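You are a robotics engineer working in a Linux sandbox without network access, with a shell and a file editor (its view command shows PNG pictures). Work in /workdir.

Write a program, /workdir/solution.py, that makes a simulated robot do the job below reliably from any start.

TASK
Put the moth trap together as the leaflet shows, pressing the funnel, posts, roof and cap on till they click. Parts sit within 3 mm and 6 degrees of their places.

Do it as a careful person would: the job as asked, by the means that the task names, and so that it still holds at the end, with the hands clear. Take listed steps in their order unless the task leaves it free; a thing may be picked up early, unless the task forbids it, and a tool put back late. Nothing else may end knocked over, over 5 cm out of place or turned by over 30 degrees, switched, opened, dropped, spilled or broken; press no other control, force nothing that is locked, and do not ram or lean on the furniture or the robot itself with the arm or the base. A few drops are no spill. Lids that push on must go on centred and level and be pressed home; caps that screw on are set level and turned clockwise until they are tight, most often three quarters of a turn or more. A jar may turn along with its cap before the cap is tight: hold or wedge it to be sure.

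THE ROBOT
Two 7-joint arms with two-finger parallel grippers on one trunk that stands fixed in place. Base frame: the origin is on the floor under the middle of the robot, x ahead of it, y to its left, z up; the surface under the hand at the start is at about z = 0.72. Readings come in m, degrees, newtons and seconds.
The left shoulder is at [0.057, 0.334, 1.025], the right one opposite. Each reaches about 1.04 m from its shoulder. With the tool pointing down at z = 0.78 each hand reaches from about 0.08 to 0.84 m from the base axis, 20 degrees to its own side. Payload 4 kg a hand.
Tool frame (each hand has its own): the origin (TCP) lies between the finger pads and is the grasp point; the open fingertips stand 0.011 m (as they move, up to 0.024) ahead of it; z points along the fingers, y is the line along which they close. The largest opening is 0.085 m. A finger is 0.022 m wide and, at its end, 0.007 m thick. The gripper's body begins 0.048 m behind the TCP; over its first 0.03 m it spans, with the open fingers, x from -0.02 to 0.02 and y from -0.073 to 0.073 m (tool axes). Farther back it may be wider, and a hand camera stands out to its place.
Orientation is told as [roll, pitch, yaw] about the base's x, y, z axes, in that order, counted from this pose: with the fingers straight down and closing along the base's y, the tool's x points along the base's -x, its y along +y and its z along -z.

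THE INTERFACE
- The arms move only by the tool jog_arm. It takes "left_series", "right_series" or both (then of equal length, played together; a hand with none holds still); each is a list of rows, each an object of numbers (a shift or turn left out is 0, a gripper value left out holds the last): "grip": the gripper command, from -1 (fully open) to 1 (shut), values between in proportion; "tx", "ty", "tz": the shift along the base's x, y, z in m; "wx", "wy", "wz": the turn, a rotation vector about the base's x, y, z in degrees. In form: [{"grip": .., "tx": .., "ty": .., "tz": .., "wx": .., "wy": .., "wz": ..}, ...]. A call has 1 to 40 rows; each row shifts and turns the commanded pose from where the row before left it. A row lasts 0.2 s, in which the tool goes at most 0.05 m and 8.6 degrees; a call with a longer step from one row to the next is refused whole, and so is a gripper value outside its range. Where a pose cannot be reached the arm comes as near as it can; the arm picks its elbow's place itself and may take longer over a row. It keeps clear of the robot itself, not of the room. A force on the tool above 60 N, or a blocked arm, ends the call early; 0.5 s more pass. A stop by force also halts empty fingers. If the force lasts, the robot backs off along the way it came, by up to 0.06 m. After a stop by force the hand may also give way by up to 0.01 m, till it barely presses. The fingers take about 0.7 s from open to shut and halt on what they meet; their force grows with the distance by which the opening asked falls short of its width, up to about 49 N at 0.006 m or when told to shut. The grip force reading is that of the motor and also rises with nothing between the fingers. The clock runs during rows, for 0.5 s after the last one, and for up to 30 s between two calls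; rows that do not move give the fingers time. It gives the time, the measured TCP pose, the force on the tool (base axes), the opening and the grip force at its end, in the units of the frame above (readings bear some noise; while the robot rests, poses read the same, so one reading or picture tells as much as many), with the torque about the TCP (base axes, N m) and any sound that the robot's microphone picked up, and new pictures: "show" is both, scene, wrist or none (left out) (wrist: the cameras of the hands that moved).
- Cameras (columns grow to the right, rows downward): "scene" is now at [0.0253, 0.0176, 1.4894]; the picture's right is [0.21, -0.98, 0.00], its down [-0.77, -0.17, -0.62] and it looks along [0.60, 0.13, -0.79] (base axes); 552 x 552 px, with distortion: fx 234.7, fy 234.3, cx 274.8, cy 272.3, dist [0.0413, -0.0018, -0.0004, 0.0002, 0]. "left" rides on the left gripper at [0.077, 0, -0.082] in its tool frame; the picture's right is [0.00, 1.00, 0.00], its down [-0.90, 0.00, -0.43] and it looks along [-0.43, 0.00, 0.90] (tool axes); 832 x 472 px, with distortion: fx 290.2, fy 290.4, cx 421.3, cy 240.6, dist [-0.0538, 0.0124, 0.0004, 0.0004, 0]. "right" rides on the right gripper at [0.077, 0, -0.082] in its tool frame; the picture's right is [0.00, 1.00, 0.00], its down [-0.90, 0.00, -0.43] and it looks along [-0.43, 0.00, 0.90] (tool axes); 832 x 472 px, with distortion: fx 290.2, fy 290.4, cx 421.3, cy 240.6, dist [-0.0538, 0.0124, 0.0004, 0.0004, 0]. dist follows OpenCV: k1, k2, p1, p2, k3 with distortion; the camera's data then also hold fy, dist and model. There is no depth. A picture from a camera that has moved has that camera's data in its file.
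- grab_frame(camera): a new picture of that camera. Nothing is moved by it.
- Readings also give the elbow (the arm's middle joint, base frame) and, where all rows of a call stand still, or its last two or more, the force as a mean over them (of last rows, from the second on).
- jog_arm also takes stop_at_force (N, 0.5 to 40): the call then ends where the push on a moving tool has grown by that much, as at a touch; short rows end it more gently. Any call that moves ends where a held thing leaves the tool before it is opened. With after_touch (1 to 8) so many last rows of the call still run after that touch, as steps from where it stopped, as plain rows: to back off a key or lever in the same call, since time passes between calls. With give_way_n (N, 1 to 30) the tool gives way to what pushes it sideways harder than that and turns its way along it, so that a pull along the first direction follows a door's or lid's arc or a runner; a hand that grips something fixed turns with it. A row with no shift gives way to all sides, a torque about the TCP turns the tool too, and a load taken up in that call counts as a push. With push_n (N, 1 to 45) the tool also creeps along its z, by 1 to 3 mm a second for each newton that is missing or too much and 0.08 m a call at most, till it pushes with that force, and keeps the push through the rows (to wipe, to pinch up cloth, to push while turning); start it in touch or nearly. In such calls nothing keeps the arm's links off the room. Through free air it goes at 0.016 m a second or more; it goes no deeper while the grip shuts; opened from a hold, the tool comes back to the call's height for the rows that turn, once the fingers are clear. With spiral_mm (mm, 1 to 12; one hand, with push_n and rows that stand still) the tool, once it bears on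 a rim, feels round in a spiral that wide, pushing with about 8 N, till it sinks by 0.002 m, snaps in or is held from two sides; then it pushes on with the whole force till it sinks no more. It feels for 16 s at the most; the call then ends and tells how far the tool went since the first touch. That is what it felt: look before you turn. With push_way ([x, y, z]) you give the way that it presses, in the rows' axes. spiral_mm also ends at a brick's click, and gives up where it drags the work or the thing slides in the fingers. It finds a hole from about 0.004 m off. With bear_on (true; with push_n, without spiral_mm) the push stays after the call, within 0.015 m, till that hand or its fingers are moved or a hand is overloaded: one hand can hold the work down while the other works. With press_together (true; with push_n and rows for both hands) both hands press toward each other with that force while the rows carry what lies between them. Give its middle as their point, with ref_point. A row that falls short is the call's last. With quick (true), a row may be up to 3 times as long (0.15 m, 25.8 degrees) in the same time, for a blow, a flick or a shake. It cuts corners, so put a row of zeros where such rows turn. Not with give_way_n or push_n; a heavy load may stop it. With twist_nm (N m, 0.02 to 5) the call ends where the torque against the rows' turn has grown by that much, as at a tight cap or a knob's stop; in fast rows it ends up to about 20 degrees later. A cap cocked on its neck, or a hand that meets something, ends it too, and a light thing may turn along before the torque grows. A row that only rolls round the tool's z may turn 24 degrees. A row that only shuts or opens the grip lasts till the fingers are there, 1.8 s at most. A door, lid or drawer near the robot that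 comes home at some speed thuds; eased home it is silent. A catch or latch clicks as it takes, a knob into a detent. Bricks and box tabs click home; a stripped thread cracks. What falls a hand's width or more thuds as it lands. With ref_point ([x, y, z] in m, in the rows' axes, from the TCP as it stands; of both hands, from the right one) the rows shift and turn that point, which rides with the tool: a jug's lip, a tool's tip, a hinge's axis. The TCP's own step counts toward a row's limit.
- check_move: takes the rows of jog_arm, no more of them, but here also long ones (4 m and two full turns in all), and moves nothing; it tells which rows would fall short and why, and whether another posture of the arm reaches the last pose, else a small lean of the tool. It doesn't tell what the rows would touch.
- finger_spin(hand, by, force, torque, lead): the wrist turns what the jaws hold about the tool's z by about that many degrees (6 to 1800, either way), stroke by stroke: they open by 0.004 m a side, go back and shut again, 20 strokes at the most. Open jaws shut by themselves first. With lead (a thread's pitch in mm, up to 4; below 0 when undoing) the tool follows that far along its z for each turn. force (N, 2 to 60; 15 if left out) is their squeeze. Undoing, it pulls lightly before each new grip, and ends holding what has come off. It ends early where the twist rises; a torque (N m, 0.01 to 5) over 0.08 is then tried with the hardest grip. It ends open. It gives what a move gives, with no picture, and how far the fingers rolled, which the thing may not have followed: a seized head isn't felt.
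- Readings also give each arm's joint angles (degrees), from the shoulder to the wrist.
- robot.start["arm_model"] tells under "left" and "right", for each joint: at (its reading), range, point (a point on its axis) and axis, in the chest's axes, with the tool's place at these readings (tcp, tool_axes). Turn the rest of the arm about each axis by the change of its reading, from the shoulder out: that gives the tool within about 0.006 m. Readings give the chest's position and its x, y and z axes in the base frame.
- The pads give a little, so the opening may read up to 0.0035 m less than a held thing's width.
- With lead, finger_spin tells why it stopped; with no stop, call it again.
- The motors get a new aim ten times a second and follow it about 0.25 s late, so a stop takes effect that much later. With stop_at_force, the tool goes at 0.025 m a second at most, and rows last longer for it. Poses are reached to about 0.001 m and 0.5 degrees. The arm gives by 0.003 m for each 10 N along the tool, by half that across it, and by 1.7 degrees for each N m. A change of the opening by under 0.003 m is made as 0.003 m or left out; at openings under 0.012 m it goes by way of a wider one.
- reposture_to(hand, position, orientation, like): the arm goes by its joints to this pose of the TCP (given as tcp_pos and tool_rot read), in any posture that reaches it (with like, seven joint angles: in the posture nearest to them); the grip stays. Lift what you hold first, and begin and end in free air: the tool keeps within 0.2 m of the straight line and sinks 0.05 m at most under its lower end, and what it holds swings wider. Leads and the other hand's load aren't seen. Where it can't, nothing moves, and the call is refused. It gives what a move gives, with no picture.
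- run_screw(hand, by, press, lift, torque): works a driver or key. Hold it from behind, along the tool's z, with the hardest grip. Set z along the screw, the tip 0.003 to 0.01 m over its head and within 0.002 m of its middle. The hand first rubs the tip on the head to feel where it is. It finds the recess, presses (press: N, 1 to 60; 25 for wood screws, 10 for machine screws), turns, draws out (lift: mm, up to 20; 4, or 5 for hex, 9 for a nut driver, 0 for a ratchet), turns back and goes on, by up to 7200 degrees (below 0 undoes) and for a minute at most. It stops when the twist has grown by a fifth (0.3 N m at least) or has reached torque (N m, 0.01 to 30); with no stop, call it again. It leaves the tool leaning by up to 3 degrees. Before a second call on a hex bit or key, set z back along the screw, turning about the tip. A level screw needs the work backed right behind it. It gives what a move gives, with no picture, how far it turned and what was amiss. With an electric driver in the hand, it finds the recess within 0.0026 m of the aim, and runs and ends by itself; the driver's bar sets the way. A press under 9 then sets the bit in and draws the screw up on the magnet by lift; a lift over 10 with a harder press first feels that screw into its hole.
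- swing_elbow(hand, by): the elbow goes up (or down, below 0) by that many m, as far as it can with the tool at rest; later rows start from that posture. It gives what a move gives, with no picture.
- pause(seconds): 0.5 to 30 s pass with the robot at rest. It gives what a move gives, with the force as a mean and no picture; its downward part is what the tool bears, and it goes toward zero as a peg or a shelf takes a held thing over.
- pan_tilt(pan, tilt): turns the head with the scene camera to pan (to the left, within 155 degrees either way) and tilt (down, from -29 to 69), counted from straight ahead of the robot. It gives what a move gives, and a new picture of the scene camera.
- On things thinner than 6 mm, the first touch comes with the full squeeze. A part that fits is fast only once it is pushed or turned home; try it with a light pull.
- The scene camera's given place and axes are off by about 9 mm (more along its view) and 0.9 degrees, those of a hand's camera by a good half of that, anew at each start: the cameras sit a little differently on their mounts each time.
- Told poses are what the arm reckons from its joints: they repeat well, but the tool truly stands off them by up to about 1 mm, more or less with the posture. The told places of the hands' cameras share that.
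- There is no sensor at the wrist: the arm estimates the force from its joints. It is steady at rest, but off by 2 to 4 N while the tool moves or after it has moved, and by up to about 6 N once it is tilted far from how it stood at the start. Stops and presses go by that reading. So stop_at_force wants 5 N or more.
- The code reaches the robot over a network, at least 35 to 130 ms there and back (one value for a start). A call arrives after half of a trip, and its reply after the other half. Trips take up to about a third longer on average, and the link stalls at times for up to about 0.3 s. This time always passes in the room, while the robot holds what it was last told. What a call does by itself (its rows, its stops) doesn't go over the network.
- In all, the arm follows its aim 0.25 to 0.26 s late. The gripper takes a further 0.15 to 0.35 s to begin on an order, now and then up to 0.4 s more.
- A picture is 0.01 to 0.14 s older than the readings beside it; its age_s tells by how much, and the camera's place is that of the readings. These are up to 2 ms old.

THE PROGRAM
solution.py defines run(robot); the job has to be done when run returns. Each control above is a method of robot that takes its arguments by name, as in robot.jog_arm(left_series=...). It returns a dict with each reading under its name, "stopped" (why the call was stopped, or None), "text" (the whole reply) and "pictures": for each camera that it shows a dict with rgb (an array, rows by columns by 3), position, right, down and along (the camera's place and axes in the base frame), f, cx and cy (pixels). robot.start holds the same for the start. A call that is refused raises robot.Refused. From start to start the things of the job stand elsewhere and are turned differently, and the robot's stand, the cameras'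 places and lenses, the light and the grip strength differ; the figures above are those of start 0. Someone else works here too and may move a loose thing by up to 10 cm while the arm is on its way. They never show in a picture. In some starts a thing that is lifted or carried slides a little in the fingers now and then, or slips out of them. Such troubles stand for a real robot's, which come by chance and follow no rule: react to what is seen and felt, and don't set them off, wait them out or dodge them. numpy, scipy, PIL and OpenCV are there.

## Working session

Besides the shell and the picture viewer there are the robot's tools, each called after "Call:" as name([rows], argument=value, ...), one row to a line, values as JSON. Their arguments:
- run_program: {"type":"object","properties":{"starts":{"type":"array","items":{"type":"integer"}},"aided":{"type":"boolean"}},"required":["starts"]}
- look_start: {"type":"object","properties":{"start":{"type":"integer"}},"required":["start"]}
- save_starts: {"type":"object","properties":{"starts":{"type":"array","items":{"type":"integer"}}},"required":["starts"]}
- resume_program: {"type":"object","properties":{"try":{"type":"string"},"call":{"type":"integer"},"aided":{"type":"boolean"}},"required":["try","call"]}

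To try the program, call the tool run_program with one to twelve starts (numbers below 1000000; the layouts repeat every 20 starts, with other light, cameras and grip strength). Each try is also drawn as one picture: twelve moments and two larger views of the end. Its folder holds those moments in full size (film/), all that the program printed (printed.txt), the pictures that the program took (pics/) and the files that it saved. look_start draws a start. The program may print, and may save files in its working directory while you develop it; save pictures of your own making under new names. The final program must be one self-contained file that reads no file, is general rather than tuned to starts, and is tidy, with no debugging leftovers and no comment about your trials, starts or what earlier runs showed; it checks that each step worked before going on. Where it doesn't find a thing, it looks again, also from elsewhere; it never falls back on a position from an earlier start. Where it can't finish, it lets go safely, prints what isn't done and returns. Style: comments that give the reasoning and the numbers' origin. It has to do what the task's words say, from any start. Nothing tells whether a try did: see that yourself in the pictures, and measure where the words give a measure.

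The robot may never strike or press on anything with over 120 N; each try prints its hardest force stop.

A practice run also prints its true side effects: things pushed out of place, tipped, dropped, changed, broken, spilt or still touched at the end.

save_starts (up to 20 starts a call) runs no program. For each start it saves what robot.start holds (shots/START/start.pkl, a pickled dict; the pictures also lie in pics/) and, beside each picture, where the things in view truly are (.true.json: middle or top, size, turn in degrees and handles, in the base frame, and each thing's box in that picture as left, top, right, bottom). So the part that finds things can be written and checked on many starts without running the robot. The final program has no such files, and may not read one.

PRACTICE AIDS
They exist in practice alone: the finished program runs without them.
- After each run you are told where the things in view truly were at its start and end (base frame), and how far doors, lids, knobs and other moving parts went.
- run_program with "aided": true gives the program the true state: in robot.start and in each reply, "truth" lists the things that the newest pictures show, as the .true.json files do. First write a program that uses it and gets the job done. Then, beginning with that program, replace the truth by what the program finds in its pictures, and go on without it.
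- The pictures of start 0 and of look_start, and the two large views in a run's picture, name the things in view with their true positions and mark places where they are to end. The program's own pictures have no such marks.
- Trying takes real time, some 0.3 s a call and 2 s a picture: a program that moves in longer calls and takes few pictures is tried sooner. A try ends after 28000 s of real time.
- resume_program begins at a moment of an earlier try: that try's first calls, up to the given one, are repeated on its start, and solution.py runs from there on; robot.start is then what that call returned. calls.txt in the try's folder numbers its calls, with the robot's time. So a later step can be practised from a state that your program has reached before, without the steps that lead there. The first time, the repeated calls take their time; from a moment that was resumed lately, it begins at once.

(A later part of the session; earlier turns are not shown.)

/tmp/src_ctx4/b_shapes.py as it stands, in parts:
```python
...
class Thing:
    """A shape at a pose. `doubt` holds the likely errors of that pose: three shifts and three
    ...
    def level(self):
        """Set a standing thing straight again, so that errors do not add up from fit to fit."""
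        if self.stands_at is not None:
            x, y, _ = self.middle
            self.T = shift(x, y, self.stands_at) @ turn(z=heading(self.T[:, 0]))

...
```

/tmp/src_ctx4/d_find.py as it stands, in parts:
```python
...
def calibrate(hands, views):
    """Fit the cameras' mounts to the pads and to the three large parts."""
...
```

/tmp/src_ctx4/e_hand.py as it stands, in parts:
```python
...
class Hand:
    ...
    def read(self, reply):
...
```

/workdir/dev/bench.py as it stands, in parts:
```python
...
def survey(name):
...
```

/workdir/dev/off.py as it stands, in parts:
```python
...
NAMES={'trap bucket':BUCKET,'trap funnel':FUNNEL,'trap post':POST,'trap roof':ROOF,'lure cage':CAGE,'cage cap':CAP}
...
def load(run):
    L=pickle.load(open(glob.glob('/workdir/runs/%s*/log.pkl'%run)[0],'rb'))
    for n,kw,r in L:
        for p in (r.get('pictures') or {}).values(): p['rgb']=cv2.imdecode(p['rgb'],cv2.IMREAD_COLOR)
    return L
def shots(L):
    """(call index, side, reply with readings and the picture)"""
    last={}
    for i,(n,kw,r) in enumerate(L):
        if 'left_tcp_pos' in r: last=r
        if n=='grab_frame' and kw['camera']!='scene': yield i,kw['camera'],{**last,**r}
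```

View /workdir/runs/023_start101/film.png

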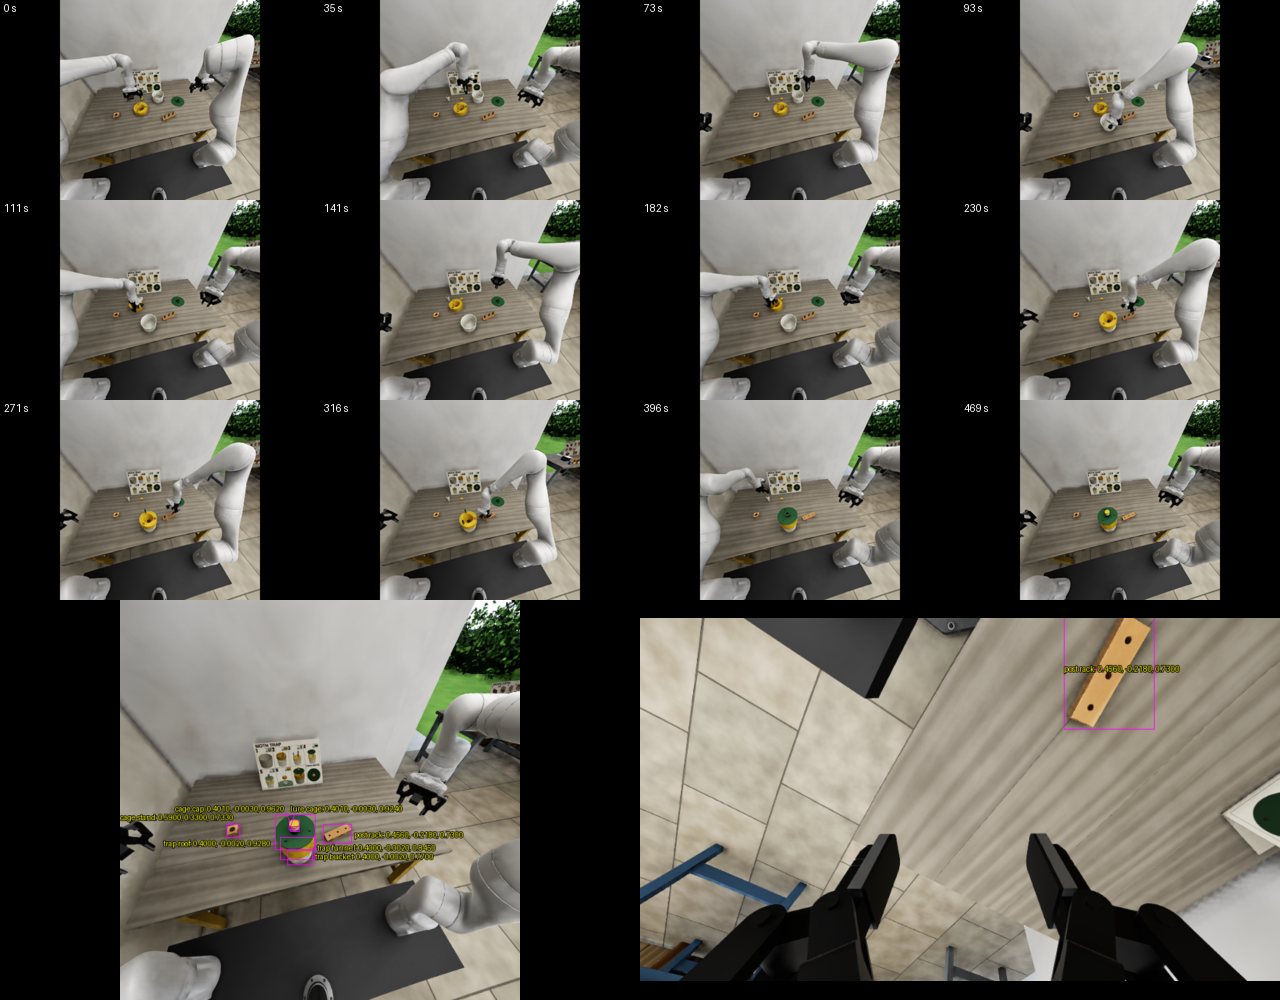

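```bash
cd /workdir; cat dev/resurvey.py dev/off.py dev/zfit.py dev/drops.py; ls runs | tail -40; du -sh runs; df -h /workdir | tail -1
```

```text
"""resurvey.py RUN:from:to:ndone ...: calibrate on the first survey, then find things in the views between these calls"""
import sys
argv=sys.argv[1:]; sys.argv=['x']; __name__='z'
exec(open('/workdir/dev/bench.py').read())
def prepared(name):
    job,views,truth=survey(name); calibrate(job.hands,views); return job,load(name)
def views_of(job,L,a,b):
    V=[]
    for i,s,r in shots(L):
        if a<=i<=b:
            h=job.hands[s=='right']; h.read({**r,'stopped':None,'text':''}); v=View(r['pictures'][s],h); v.rgb=r['pictures'][s]['rgb']; V.append(v)
    return V
def note(*a): print(' '.join(str(np.round(x,2)) if isinstance(x,(float,np.ndarray,np.floating)) else str(x) for x in a))
cache={}
for a in argv:
    name,*n=a.split(':'); a,b,done=map(int,n)
    if name not in cache: cache[name]=prepared(name)
    job,L=cache[name]; job.bucket,*job.todo=parts_in_order(); job.built=BUCKET; job.trap=None; job.surveys=2
    for _ in range(done): p=job.todo.pop(0); job.built=job.built.joined(p.shape,p.seat)
    V=views_of(job,L,a,b); t=time.process_time()
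    try: job.find_trap(V); job.find_loose(V)
    except Setback as e: print(e)
    print('--',len(V),'views, cpu %.0f'%(time.process_time()-t))
"""offline helpers: exec the sources, make Views from logged replies, draw"""
import glob,pickle,json,sys,time
sys.path.insert(0,'/workdir/dev')
for f in sorted(glob.glob('/workdir/src/*.py')): exec(compile(open(f).read(),f,'exec'))
def note(*a): print(' '.join(str(np.round(x,2)) if isinstance(x,(float,np.ndarray,np.floating)) else str(x) for x in a))
from PIL import Image
from show import sheet
np.set_printoptions(precision=4,suppress=True,linewidth=200)
NOMINAL=pose(np.c_[[0,1,0],[-np.cos(.44454),0,-np.sin(.44454)],[-np.sin(.44454),0,np.cos(.44454)]],(.077,0,-.082))
class FakeHand:
    def __init__(s,side): s.side=side; s.mount=s.told_mount=NOMINAL.copy(); s.calibrated=False
    def view(s,r):
        h=s.side
        s.tool=pose(Rotation.from_euler('xyz',r[h+'_tool_rot'],degrees=True).as_matrix()@DOWNWARD,r[h+'_tcp_pos']); s.gap=r[h+'_finger_gap']
        v=View(r['pictures'][h],s); v.rgb=r['pictures'][h]['rgb']; v.truth=r.get('truth'); return v
NAMES={'trap bucket':BUCKET,'trap funnel':FUNNEL,'trap post':POST,'trap roof':ROOF,'lure cage':CAGE,'cage cap':CAP}
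def true_things(truth,name=None):
    return [Thing(NAMES[t['name']],shift(*t['centre'][:2],t['foot_top_z'][0])@turn(z=t['yaw']+90)) for t in truth if t['name'] in NAMES and name in(None,t['name'])]
def draw(v,things,box=None,sc=2,mask=True,gamma=.7):
    E=[Edges(v,t,[o for o in things if o is not t]) for t in things]
    if box is None: box=(0,0,832,472)
    elif box=='auto':
        A=np.concatenate([e.pixels for e in E]); box=np.r_[A.min(0)-15,A.max(0)+15].astype(int)
    rgb=(255*(v.rgb/255)**gamma).astype(np.uint8)
    if mask:
        m=(v.colours==HIDDEN).astype(np.uint8); rgb[(cv2.dilate(m,np.ones((3,3),np.uint8))-m)>0]=(0,120,255)
    im=np.array(Image.fromarray(rgb).crop(tuple(box)).resize((int((box[2]-box[0])*sc),int((box[3]-box[1])*sc)),Image.BICUBIC))
    for e in E:
        for p,m in zip(e.pixels,(e.misfit(2) if 'view' in vars(e) else e.misfit(v,2))):
            q=(p-box[:2]+.5)*sc-.5
            cv2.circle(im,tuple((q*16).astype(int)),int(8*max(sc,1.5)**.7),(255,0,255) if not np.isfinite(m) else (255,0,0) if abs(m)>1 else (0,0,255),-1,cv2.LINE_AA,4)
    return im
def desc(T): return '%s yaw %.2f tilt %s'%(T[:3,3]*1000,heading(T[:3,0]),swing(UP,T[:3,2])[:2].round(2))
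def load(run):
    L=pickle.load(open(glob.glob('/workdir/runs/%s*/log.pkl'%run)[0],'rb'))
    for n,kw,r in L:
        for p in (r.get('pictures') or {}).values(): p['rgb']=cv2.imdecode(p['rgb'],cv2.IMREAD_COLOR)
    return L
def shots(L):
    """(call index, side, reply with readings and the picture)"""
    last={}
    for i,(n,kw,r) in enumerate(L):
        if 'left_tcp_pos' in r: last=r
        if n=='grab_frame' and kw['camera']!='scene': yield i,kw['camera'],{**last,**r}
"""zfit.py RUN:call[,call..] ...: zoomed overlay of the smallest thing last fitted at these calls (-o own sources)"""
import sys
argv=sys.argv[1:]; sys.argv=['x']; __name__='z'
exec(open('/workdir/dev/replay.py').read())
ims=[]
for a in [a for a in argv if a[0]!='-']:
    r,cs=a.split(':'); cs=[int(c) for c in cs.split(',')]; FITS.clear(); VIEWS.clear()
    replay(r,True,'-o' in argv,max(cs)+1)
    for c in cs:
        c=max(k for k in VIEWS if k<=c); v=VIEWS[c]; things,_,_,behind=FITS[c][-1]
        t=min(things,key=lambda t:t.shape.radius); p=v.project(apply(t.T,[[0,0,0],[0,0,t.shape.height]])); m=p.mean(0).astype(int); h=int(max(np.abs(p-m).max()+15,40))
        ims.append(draw(v,things+behind,tuple(np.r_[m-h,m+h]),400/(2*h),gamma=.6))
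        if '-r' in argv: ims.append(draw(v,[],tuple(np.r_[m-h,m+h]),400/(2*h),mask=False,gamma=.6))
sheet(ims,4)
"""drops.py RUN..: true resting poses that are not upright, or not at a usual height, and the setbacks around them"""
import pickle,glob,sys,numpy as np
USUAL={'trap bucket':(.77,),'trap funnel':(.754,.845,.846),'trap post':(.758,.897,.898),'trap roof':(.733,.928,.929),'lure cage':(.756,.924),'cage cap':(.728,.962,.963)}
for f in sorted(sum((glob.glob('/workdir/runs/%s*/log.pkl'%a) for a in sys.argv[1:]),[])):
    L=pickle.load(open(f,'rb')); seen=set(); last={}; out=[]
    for i,(n,kw,r) in enumerate(L):
        if 'left_tcp_pos' in r: last=r
        if n!='grab_frame' or max(last['left_grasp_force']*(last['left_finger_gap']>.003),last['right_grasp_force']*(last['right_finger_gap']>.003))>15: continue
        for t in r.get('truth') or []:
            key=(t['name'],tuple(np.round(np.array(t['centre'])*250)),t.get('tilt',0)//5)
            if t['name'] in USUAL and key not in seen and (t.get('tilt',0)>2 or min(abs(t['centre'][2]-z) for z in USUAL[t['name']])>.0015):
                seen.add(key); out.append((i,'%s %s tilt %s'%(t['name'],t['centre'],t.get('tilt'))))
    out+=[(int(l.split()[0]),' '.join(l.split()[1:])[:70]) for l in open(f.replace('log.pkl','notes.txt')) if 'DROPPED' in l or 'SETBACK' in l and 'on purpose' not in l]
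    print('==',f.split('/')[-2]); prev=None
    for i,x in sorted(out):
        if x!=prev: print(' ',i,x)
        prev=x
012_start31
012_start34
012_start37
013_start21
014_start22
015_start21
016_start40
016_start43
016_start44
016_start45
016_start46
016_start47
016_start48
016_start49
017_start46
018_start45
019_start50
019_start51
019_start52
019_start53
019_start54
019_start55
019_start56
019_start57
020_start46
020_start52
021_start60
021_start62
021_start63
021_start65
022_start66
022_start68
022_start72
022_start73
022_start74
022_start75
022_start78
022_start79
023_start100
023_start101
3.0G	runs
/dev/vda        252G  4.4G   77G   6% /
```

```bash
cd /workdir
cat dev/bench.py | head -40; export OMP_NUM_THREADS=1; python dev/drops.py 020 021 022 | cut -c1-110 | grep -v SETBACK | head -90
```

```text
"""bench.py RUN..: first survey of each log through the current sources, against the truth"""
exec(open('/workdir/dev/off.py').read())
from multiprocessing import Pool
def note(*a): pass
def survey(name):
    L=load(name); start=L[0][2]
    class Rb: pass
    Rb.start=start
    job=Job(Rb); S=[]
    for i,s,r in shots(L):
        if S and s=='left' and S[-1][1]=='right' or len([1 for x in S if x[1]==s and x[2][s+'_finger_gap']<.01])>=(4 if len([1 for x in S if x[1]==s])==len([1 for x in S if x[1]==s and x[2][s+'_finger_gap']<.01]) else 3): break
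        S.append((i,s,r))
    views=[]; truth={}
    for h in job.hands:
        own=[r for i,s,r in S if s==h.side]
        own=own[1:] if own[0][h.side+'_finger_gap']>.08 else [start]+own
        for k,r in enumerate(own):
            h.read({**r,'stopped':None,'text':''})
            if k==0: find_pads(View(r['pictures'][h.side],h)); h.pad=h.mount; h.pa=h.agreement
            v=View(r['pictures'][h.side],h); v.rgb=r['pictures'][h.side]['rgb']; views.append(v)
            for t in r.get('truth') or []: truth[(t['name'],tuple(t['centre']))]=t
    return job,views,list(truth.values())
def one(name):
    t0=time.process_time(); job,views,truth=survey(name); out=name+' pads %.2f %.2f'%tuple(h.pa for h in job.hands)
    try: calibrate(job.hands,views); job.find_trap(views); job.find_loose(views)
    except Setback as e: return out+' FAIL '+str(e)
    out+=' -> %.2f %.2f tcp-move %s'%(*[h.agreement for h in job.hands],[((inv(h.mount)-inv(h.pad))[:3,3]*1000).round(1) for h in job.hands])
    T=true_things(truth); errs=[]
    for t in job.things():
        same=[x for x in T if abs(x.shape.radius-t.shape.radius)<1e-4]
        if not same: continue
        x=min(same,key=lambda x:norm(x.middle-t.middle)); d=(t.middle-x.middle)*1000
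        errs.append('%.1f%s(%.0f,%.0f)'%(norm(d[:2]),'/%.1f°'%wrapped(heading(t.T[:,0])-heading(x.T[:,0]),120) if t.shape.keyed else '',t.agreement*100,t.merit*100))
    return out+' n=%d '%len(job.things())+' '.join(errs)+' cpu %.0f'%(time.process_time()-t0)
if __name__=='__main__':
    names=[p.split('/')[-2] for a in sys.argv[1:] for p in sorted(glob.glob('/workdir/runs/%s*/log.pkl'%a))]
    for line in Pool(2).imap(one,names): print(line.replace('array','').replace('_start',':'),flush=True)
== 020_start46
== 020_start52
== 021_start60
  101 DROPPED post [ 0.55 -0.2 0.87]
  105 trap post [0.616, -0.193, 0.727] tilt 90
  200 trap post [0.4, -0.359, 0.726] tilt 90
== 021_start62
  112 DROPPED post [ 0.51 -0.15 0.88]
  116 trap post [0.493, -0.104, 0.727] tilt 90
  219 trap post [0.614, 0.22, 0.727] tilt 90
== 021_start63
  88 DROPPED post [ 0.44 -0.33 0.9 ]
  92 trap post [0.451, -0.366, 0.771] tilt 0
  181 trap post [0.41, -0.176, 0.91] tilt 0
  201 trap post [0.458, -0.039, 0.731] tilt 90
== 021_start65
  145 DROPPED post [ 0.4 -0.22 0.84]
  149 trap post [0.396, -0.23, 0.761] tilt 25
== 022_start66
  67 DROPPED funnel [0.51 0.37 0.89]
  237 DROPPED roof [ 0.84 -0.19 0.85]
  304 DROPPED cage [0.64 0.29 0.89]
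  307 lure cage [0.598, 0.271, 0.736] tilt 85
== 022_start68
  86 DROPPED funnel [ 0.53 -0.03 0.92]
  89 trap funnel [0.559, -0.042, 0.8] tilt 50
== 022_start72
  89 DROPPED funnel [0.43 0.05 0.92]
  247 DROPPED roof [ 0.36 -0.2 0.98]
== 022_start73
  58 DROPPED funnel [0.54 0.07 0.92]
  225 DROPPED roof [ 0.38 -0.13 0.98]
  229 trap roof [0.399, -0.1, 0.802] tilt 83
== 022_start74
  199 DROPPED cage [ 0.44 -0.06 1.03]
  202 lure cage [0.472, -0.008, 0.736] tilt 85
  241 lure cage [0.62, 0.058, 0.736] tilt 85
== 022_start75
  87 DROPPED funnel [0.51 0.16 0.89]
  255 DROPPED roof [ 0.73 -0.35 0.85]
  322 DROPPED cage [0.42 0.01 1.03]
== 022_start78
  62 DROPPED funnel [0.55 0.04 0.92]
  283 DROPPED roof [ 0.46 -0.01 0.98]
  286 trap roof [0.417, -0.082, 0.802] tilt 84
== 022_start79
  54 DROPPED funnel [0.47 0.06 0.92]
  57 trap funnel [0.51, 0.088, 0.8] tilt 49
```

```bash
cd /workdir; cat > dev/fallset.py <<'E'
"""fallset.py RUN..: store every later survey of these logs (pictures, calibrated mounts, truth) in /tmp/falls/"""
import sys,os
argv=sys.argv[1:]; sys.argv=['x']; __name__='z'
exec(open('/workdir/dev/bench.py').read())
os.makedirs('/tmp/falls',exist_ok=True)
def one(name):
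    job,views,truth=survey(name); calibrate(job.hands,views); L=load(name); out=[]
    S=list(shots(L)); seen=set()
    for k in range(10,len(S)-7):
        w=S[k:k+8]
        if [s for i,s,r in w]==['left']*4+['right']*4 and all(r[s+'_finger_gap']<.004 and r[s+'_tcp_pos'][2]>1.03 for i,s,r in w):
            truth={}
            for i,s,r in w:
                for t in r.get('truth') or []: truth[(t['name'],tuple(np.round(t['centre'],2)))]=t
            key=tuple(sorted(k for k in truth if k[0] in NAMES))
            if key in seen or not truth: continue
            seen.add(key); V=[]
            for i,s,r in w:
                h=job.hands[s=='right']; h.read({**r,'stopped':None,'text':''}); V.append((s,h.tool,h.gap,h.mount,r['pictures'][s]))
            pickle.dump((V,list(truth.values())),open('/tmp/falls/%s_%d.pkl'%(name.replace('start',''),w[0][0]),'wb')); out.append(w[0][0])
    return name,out
names=[p.split('/')[-2] for a in argv for p in sorted(glob.glob('/workdir/runs/%s*/log.pkl'%a))]
for n in names: print(*one(n),flush=True)
E
export OMP_NUM_THREADS=1 OPENBLAS_NUM_THREADS=1; (python dev/fallset.py 016_start46 019_start52 021 > /tmp/a.txt 2>&1 &  python dev/fallset.py 022 > /tmp/b.txt 2>&1; wait); cat /tmp/a.txt /tmp/b.txt; python - <<'E'
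import pickle
V,t=pickle.load(open('/tmp/falls/022_68_89.pkl','rb')); print([x for x in t if 'funnel' in x['name']])
E
```

```text
016_start46 [144, 207]
019_start52 [182]
021_start60 [105]
021_start62 [38, 116]
021_start63 [92, 205, 308]
021_start65 [37, 149, 204]
022_start66 [38, 69, 241, 307]
022_start68 [56, 89]
022_start72 [38, 92, 251]
022_start73 [61, 229]
022_start74 [202]
022_start75 [37, 90, 259, 325, 358]
022_start78 [65, 146, 286]
022_start79 [57]
[{'name': 'trap funnel', 'centre': [0.559, -0.042, 0.8], 'size': [0.152, 0.152, 0.068], 'yaw': -74.0, 'tilt': 50, 'foot_top_z': [0.696, 0.905]}]
```

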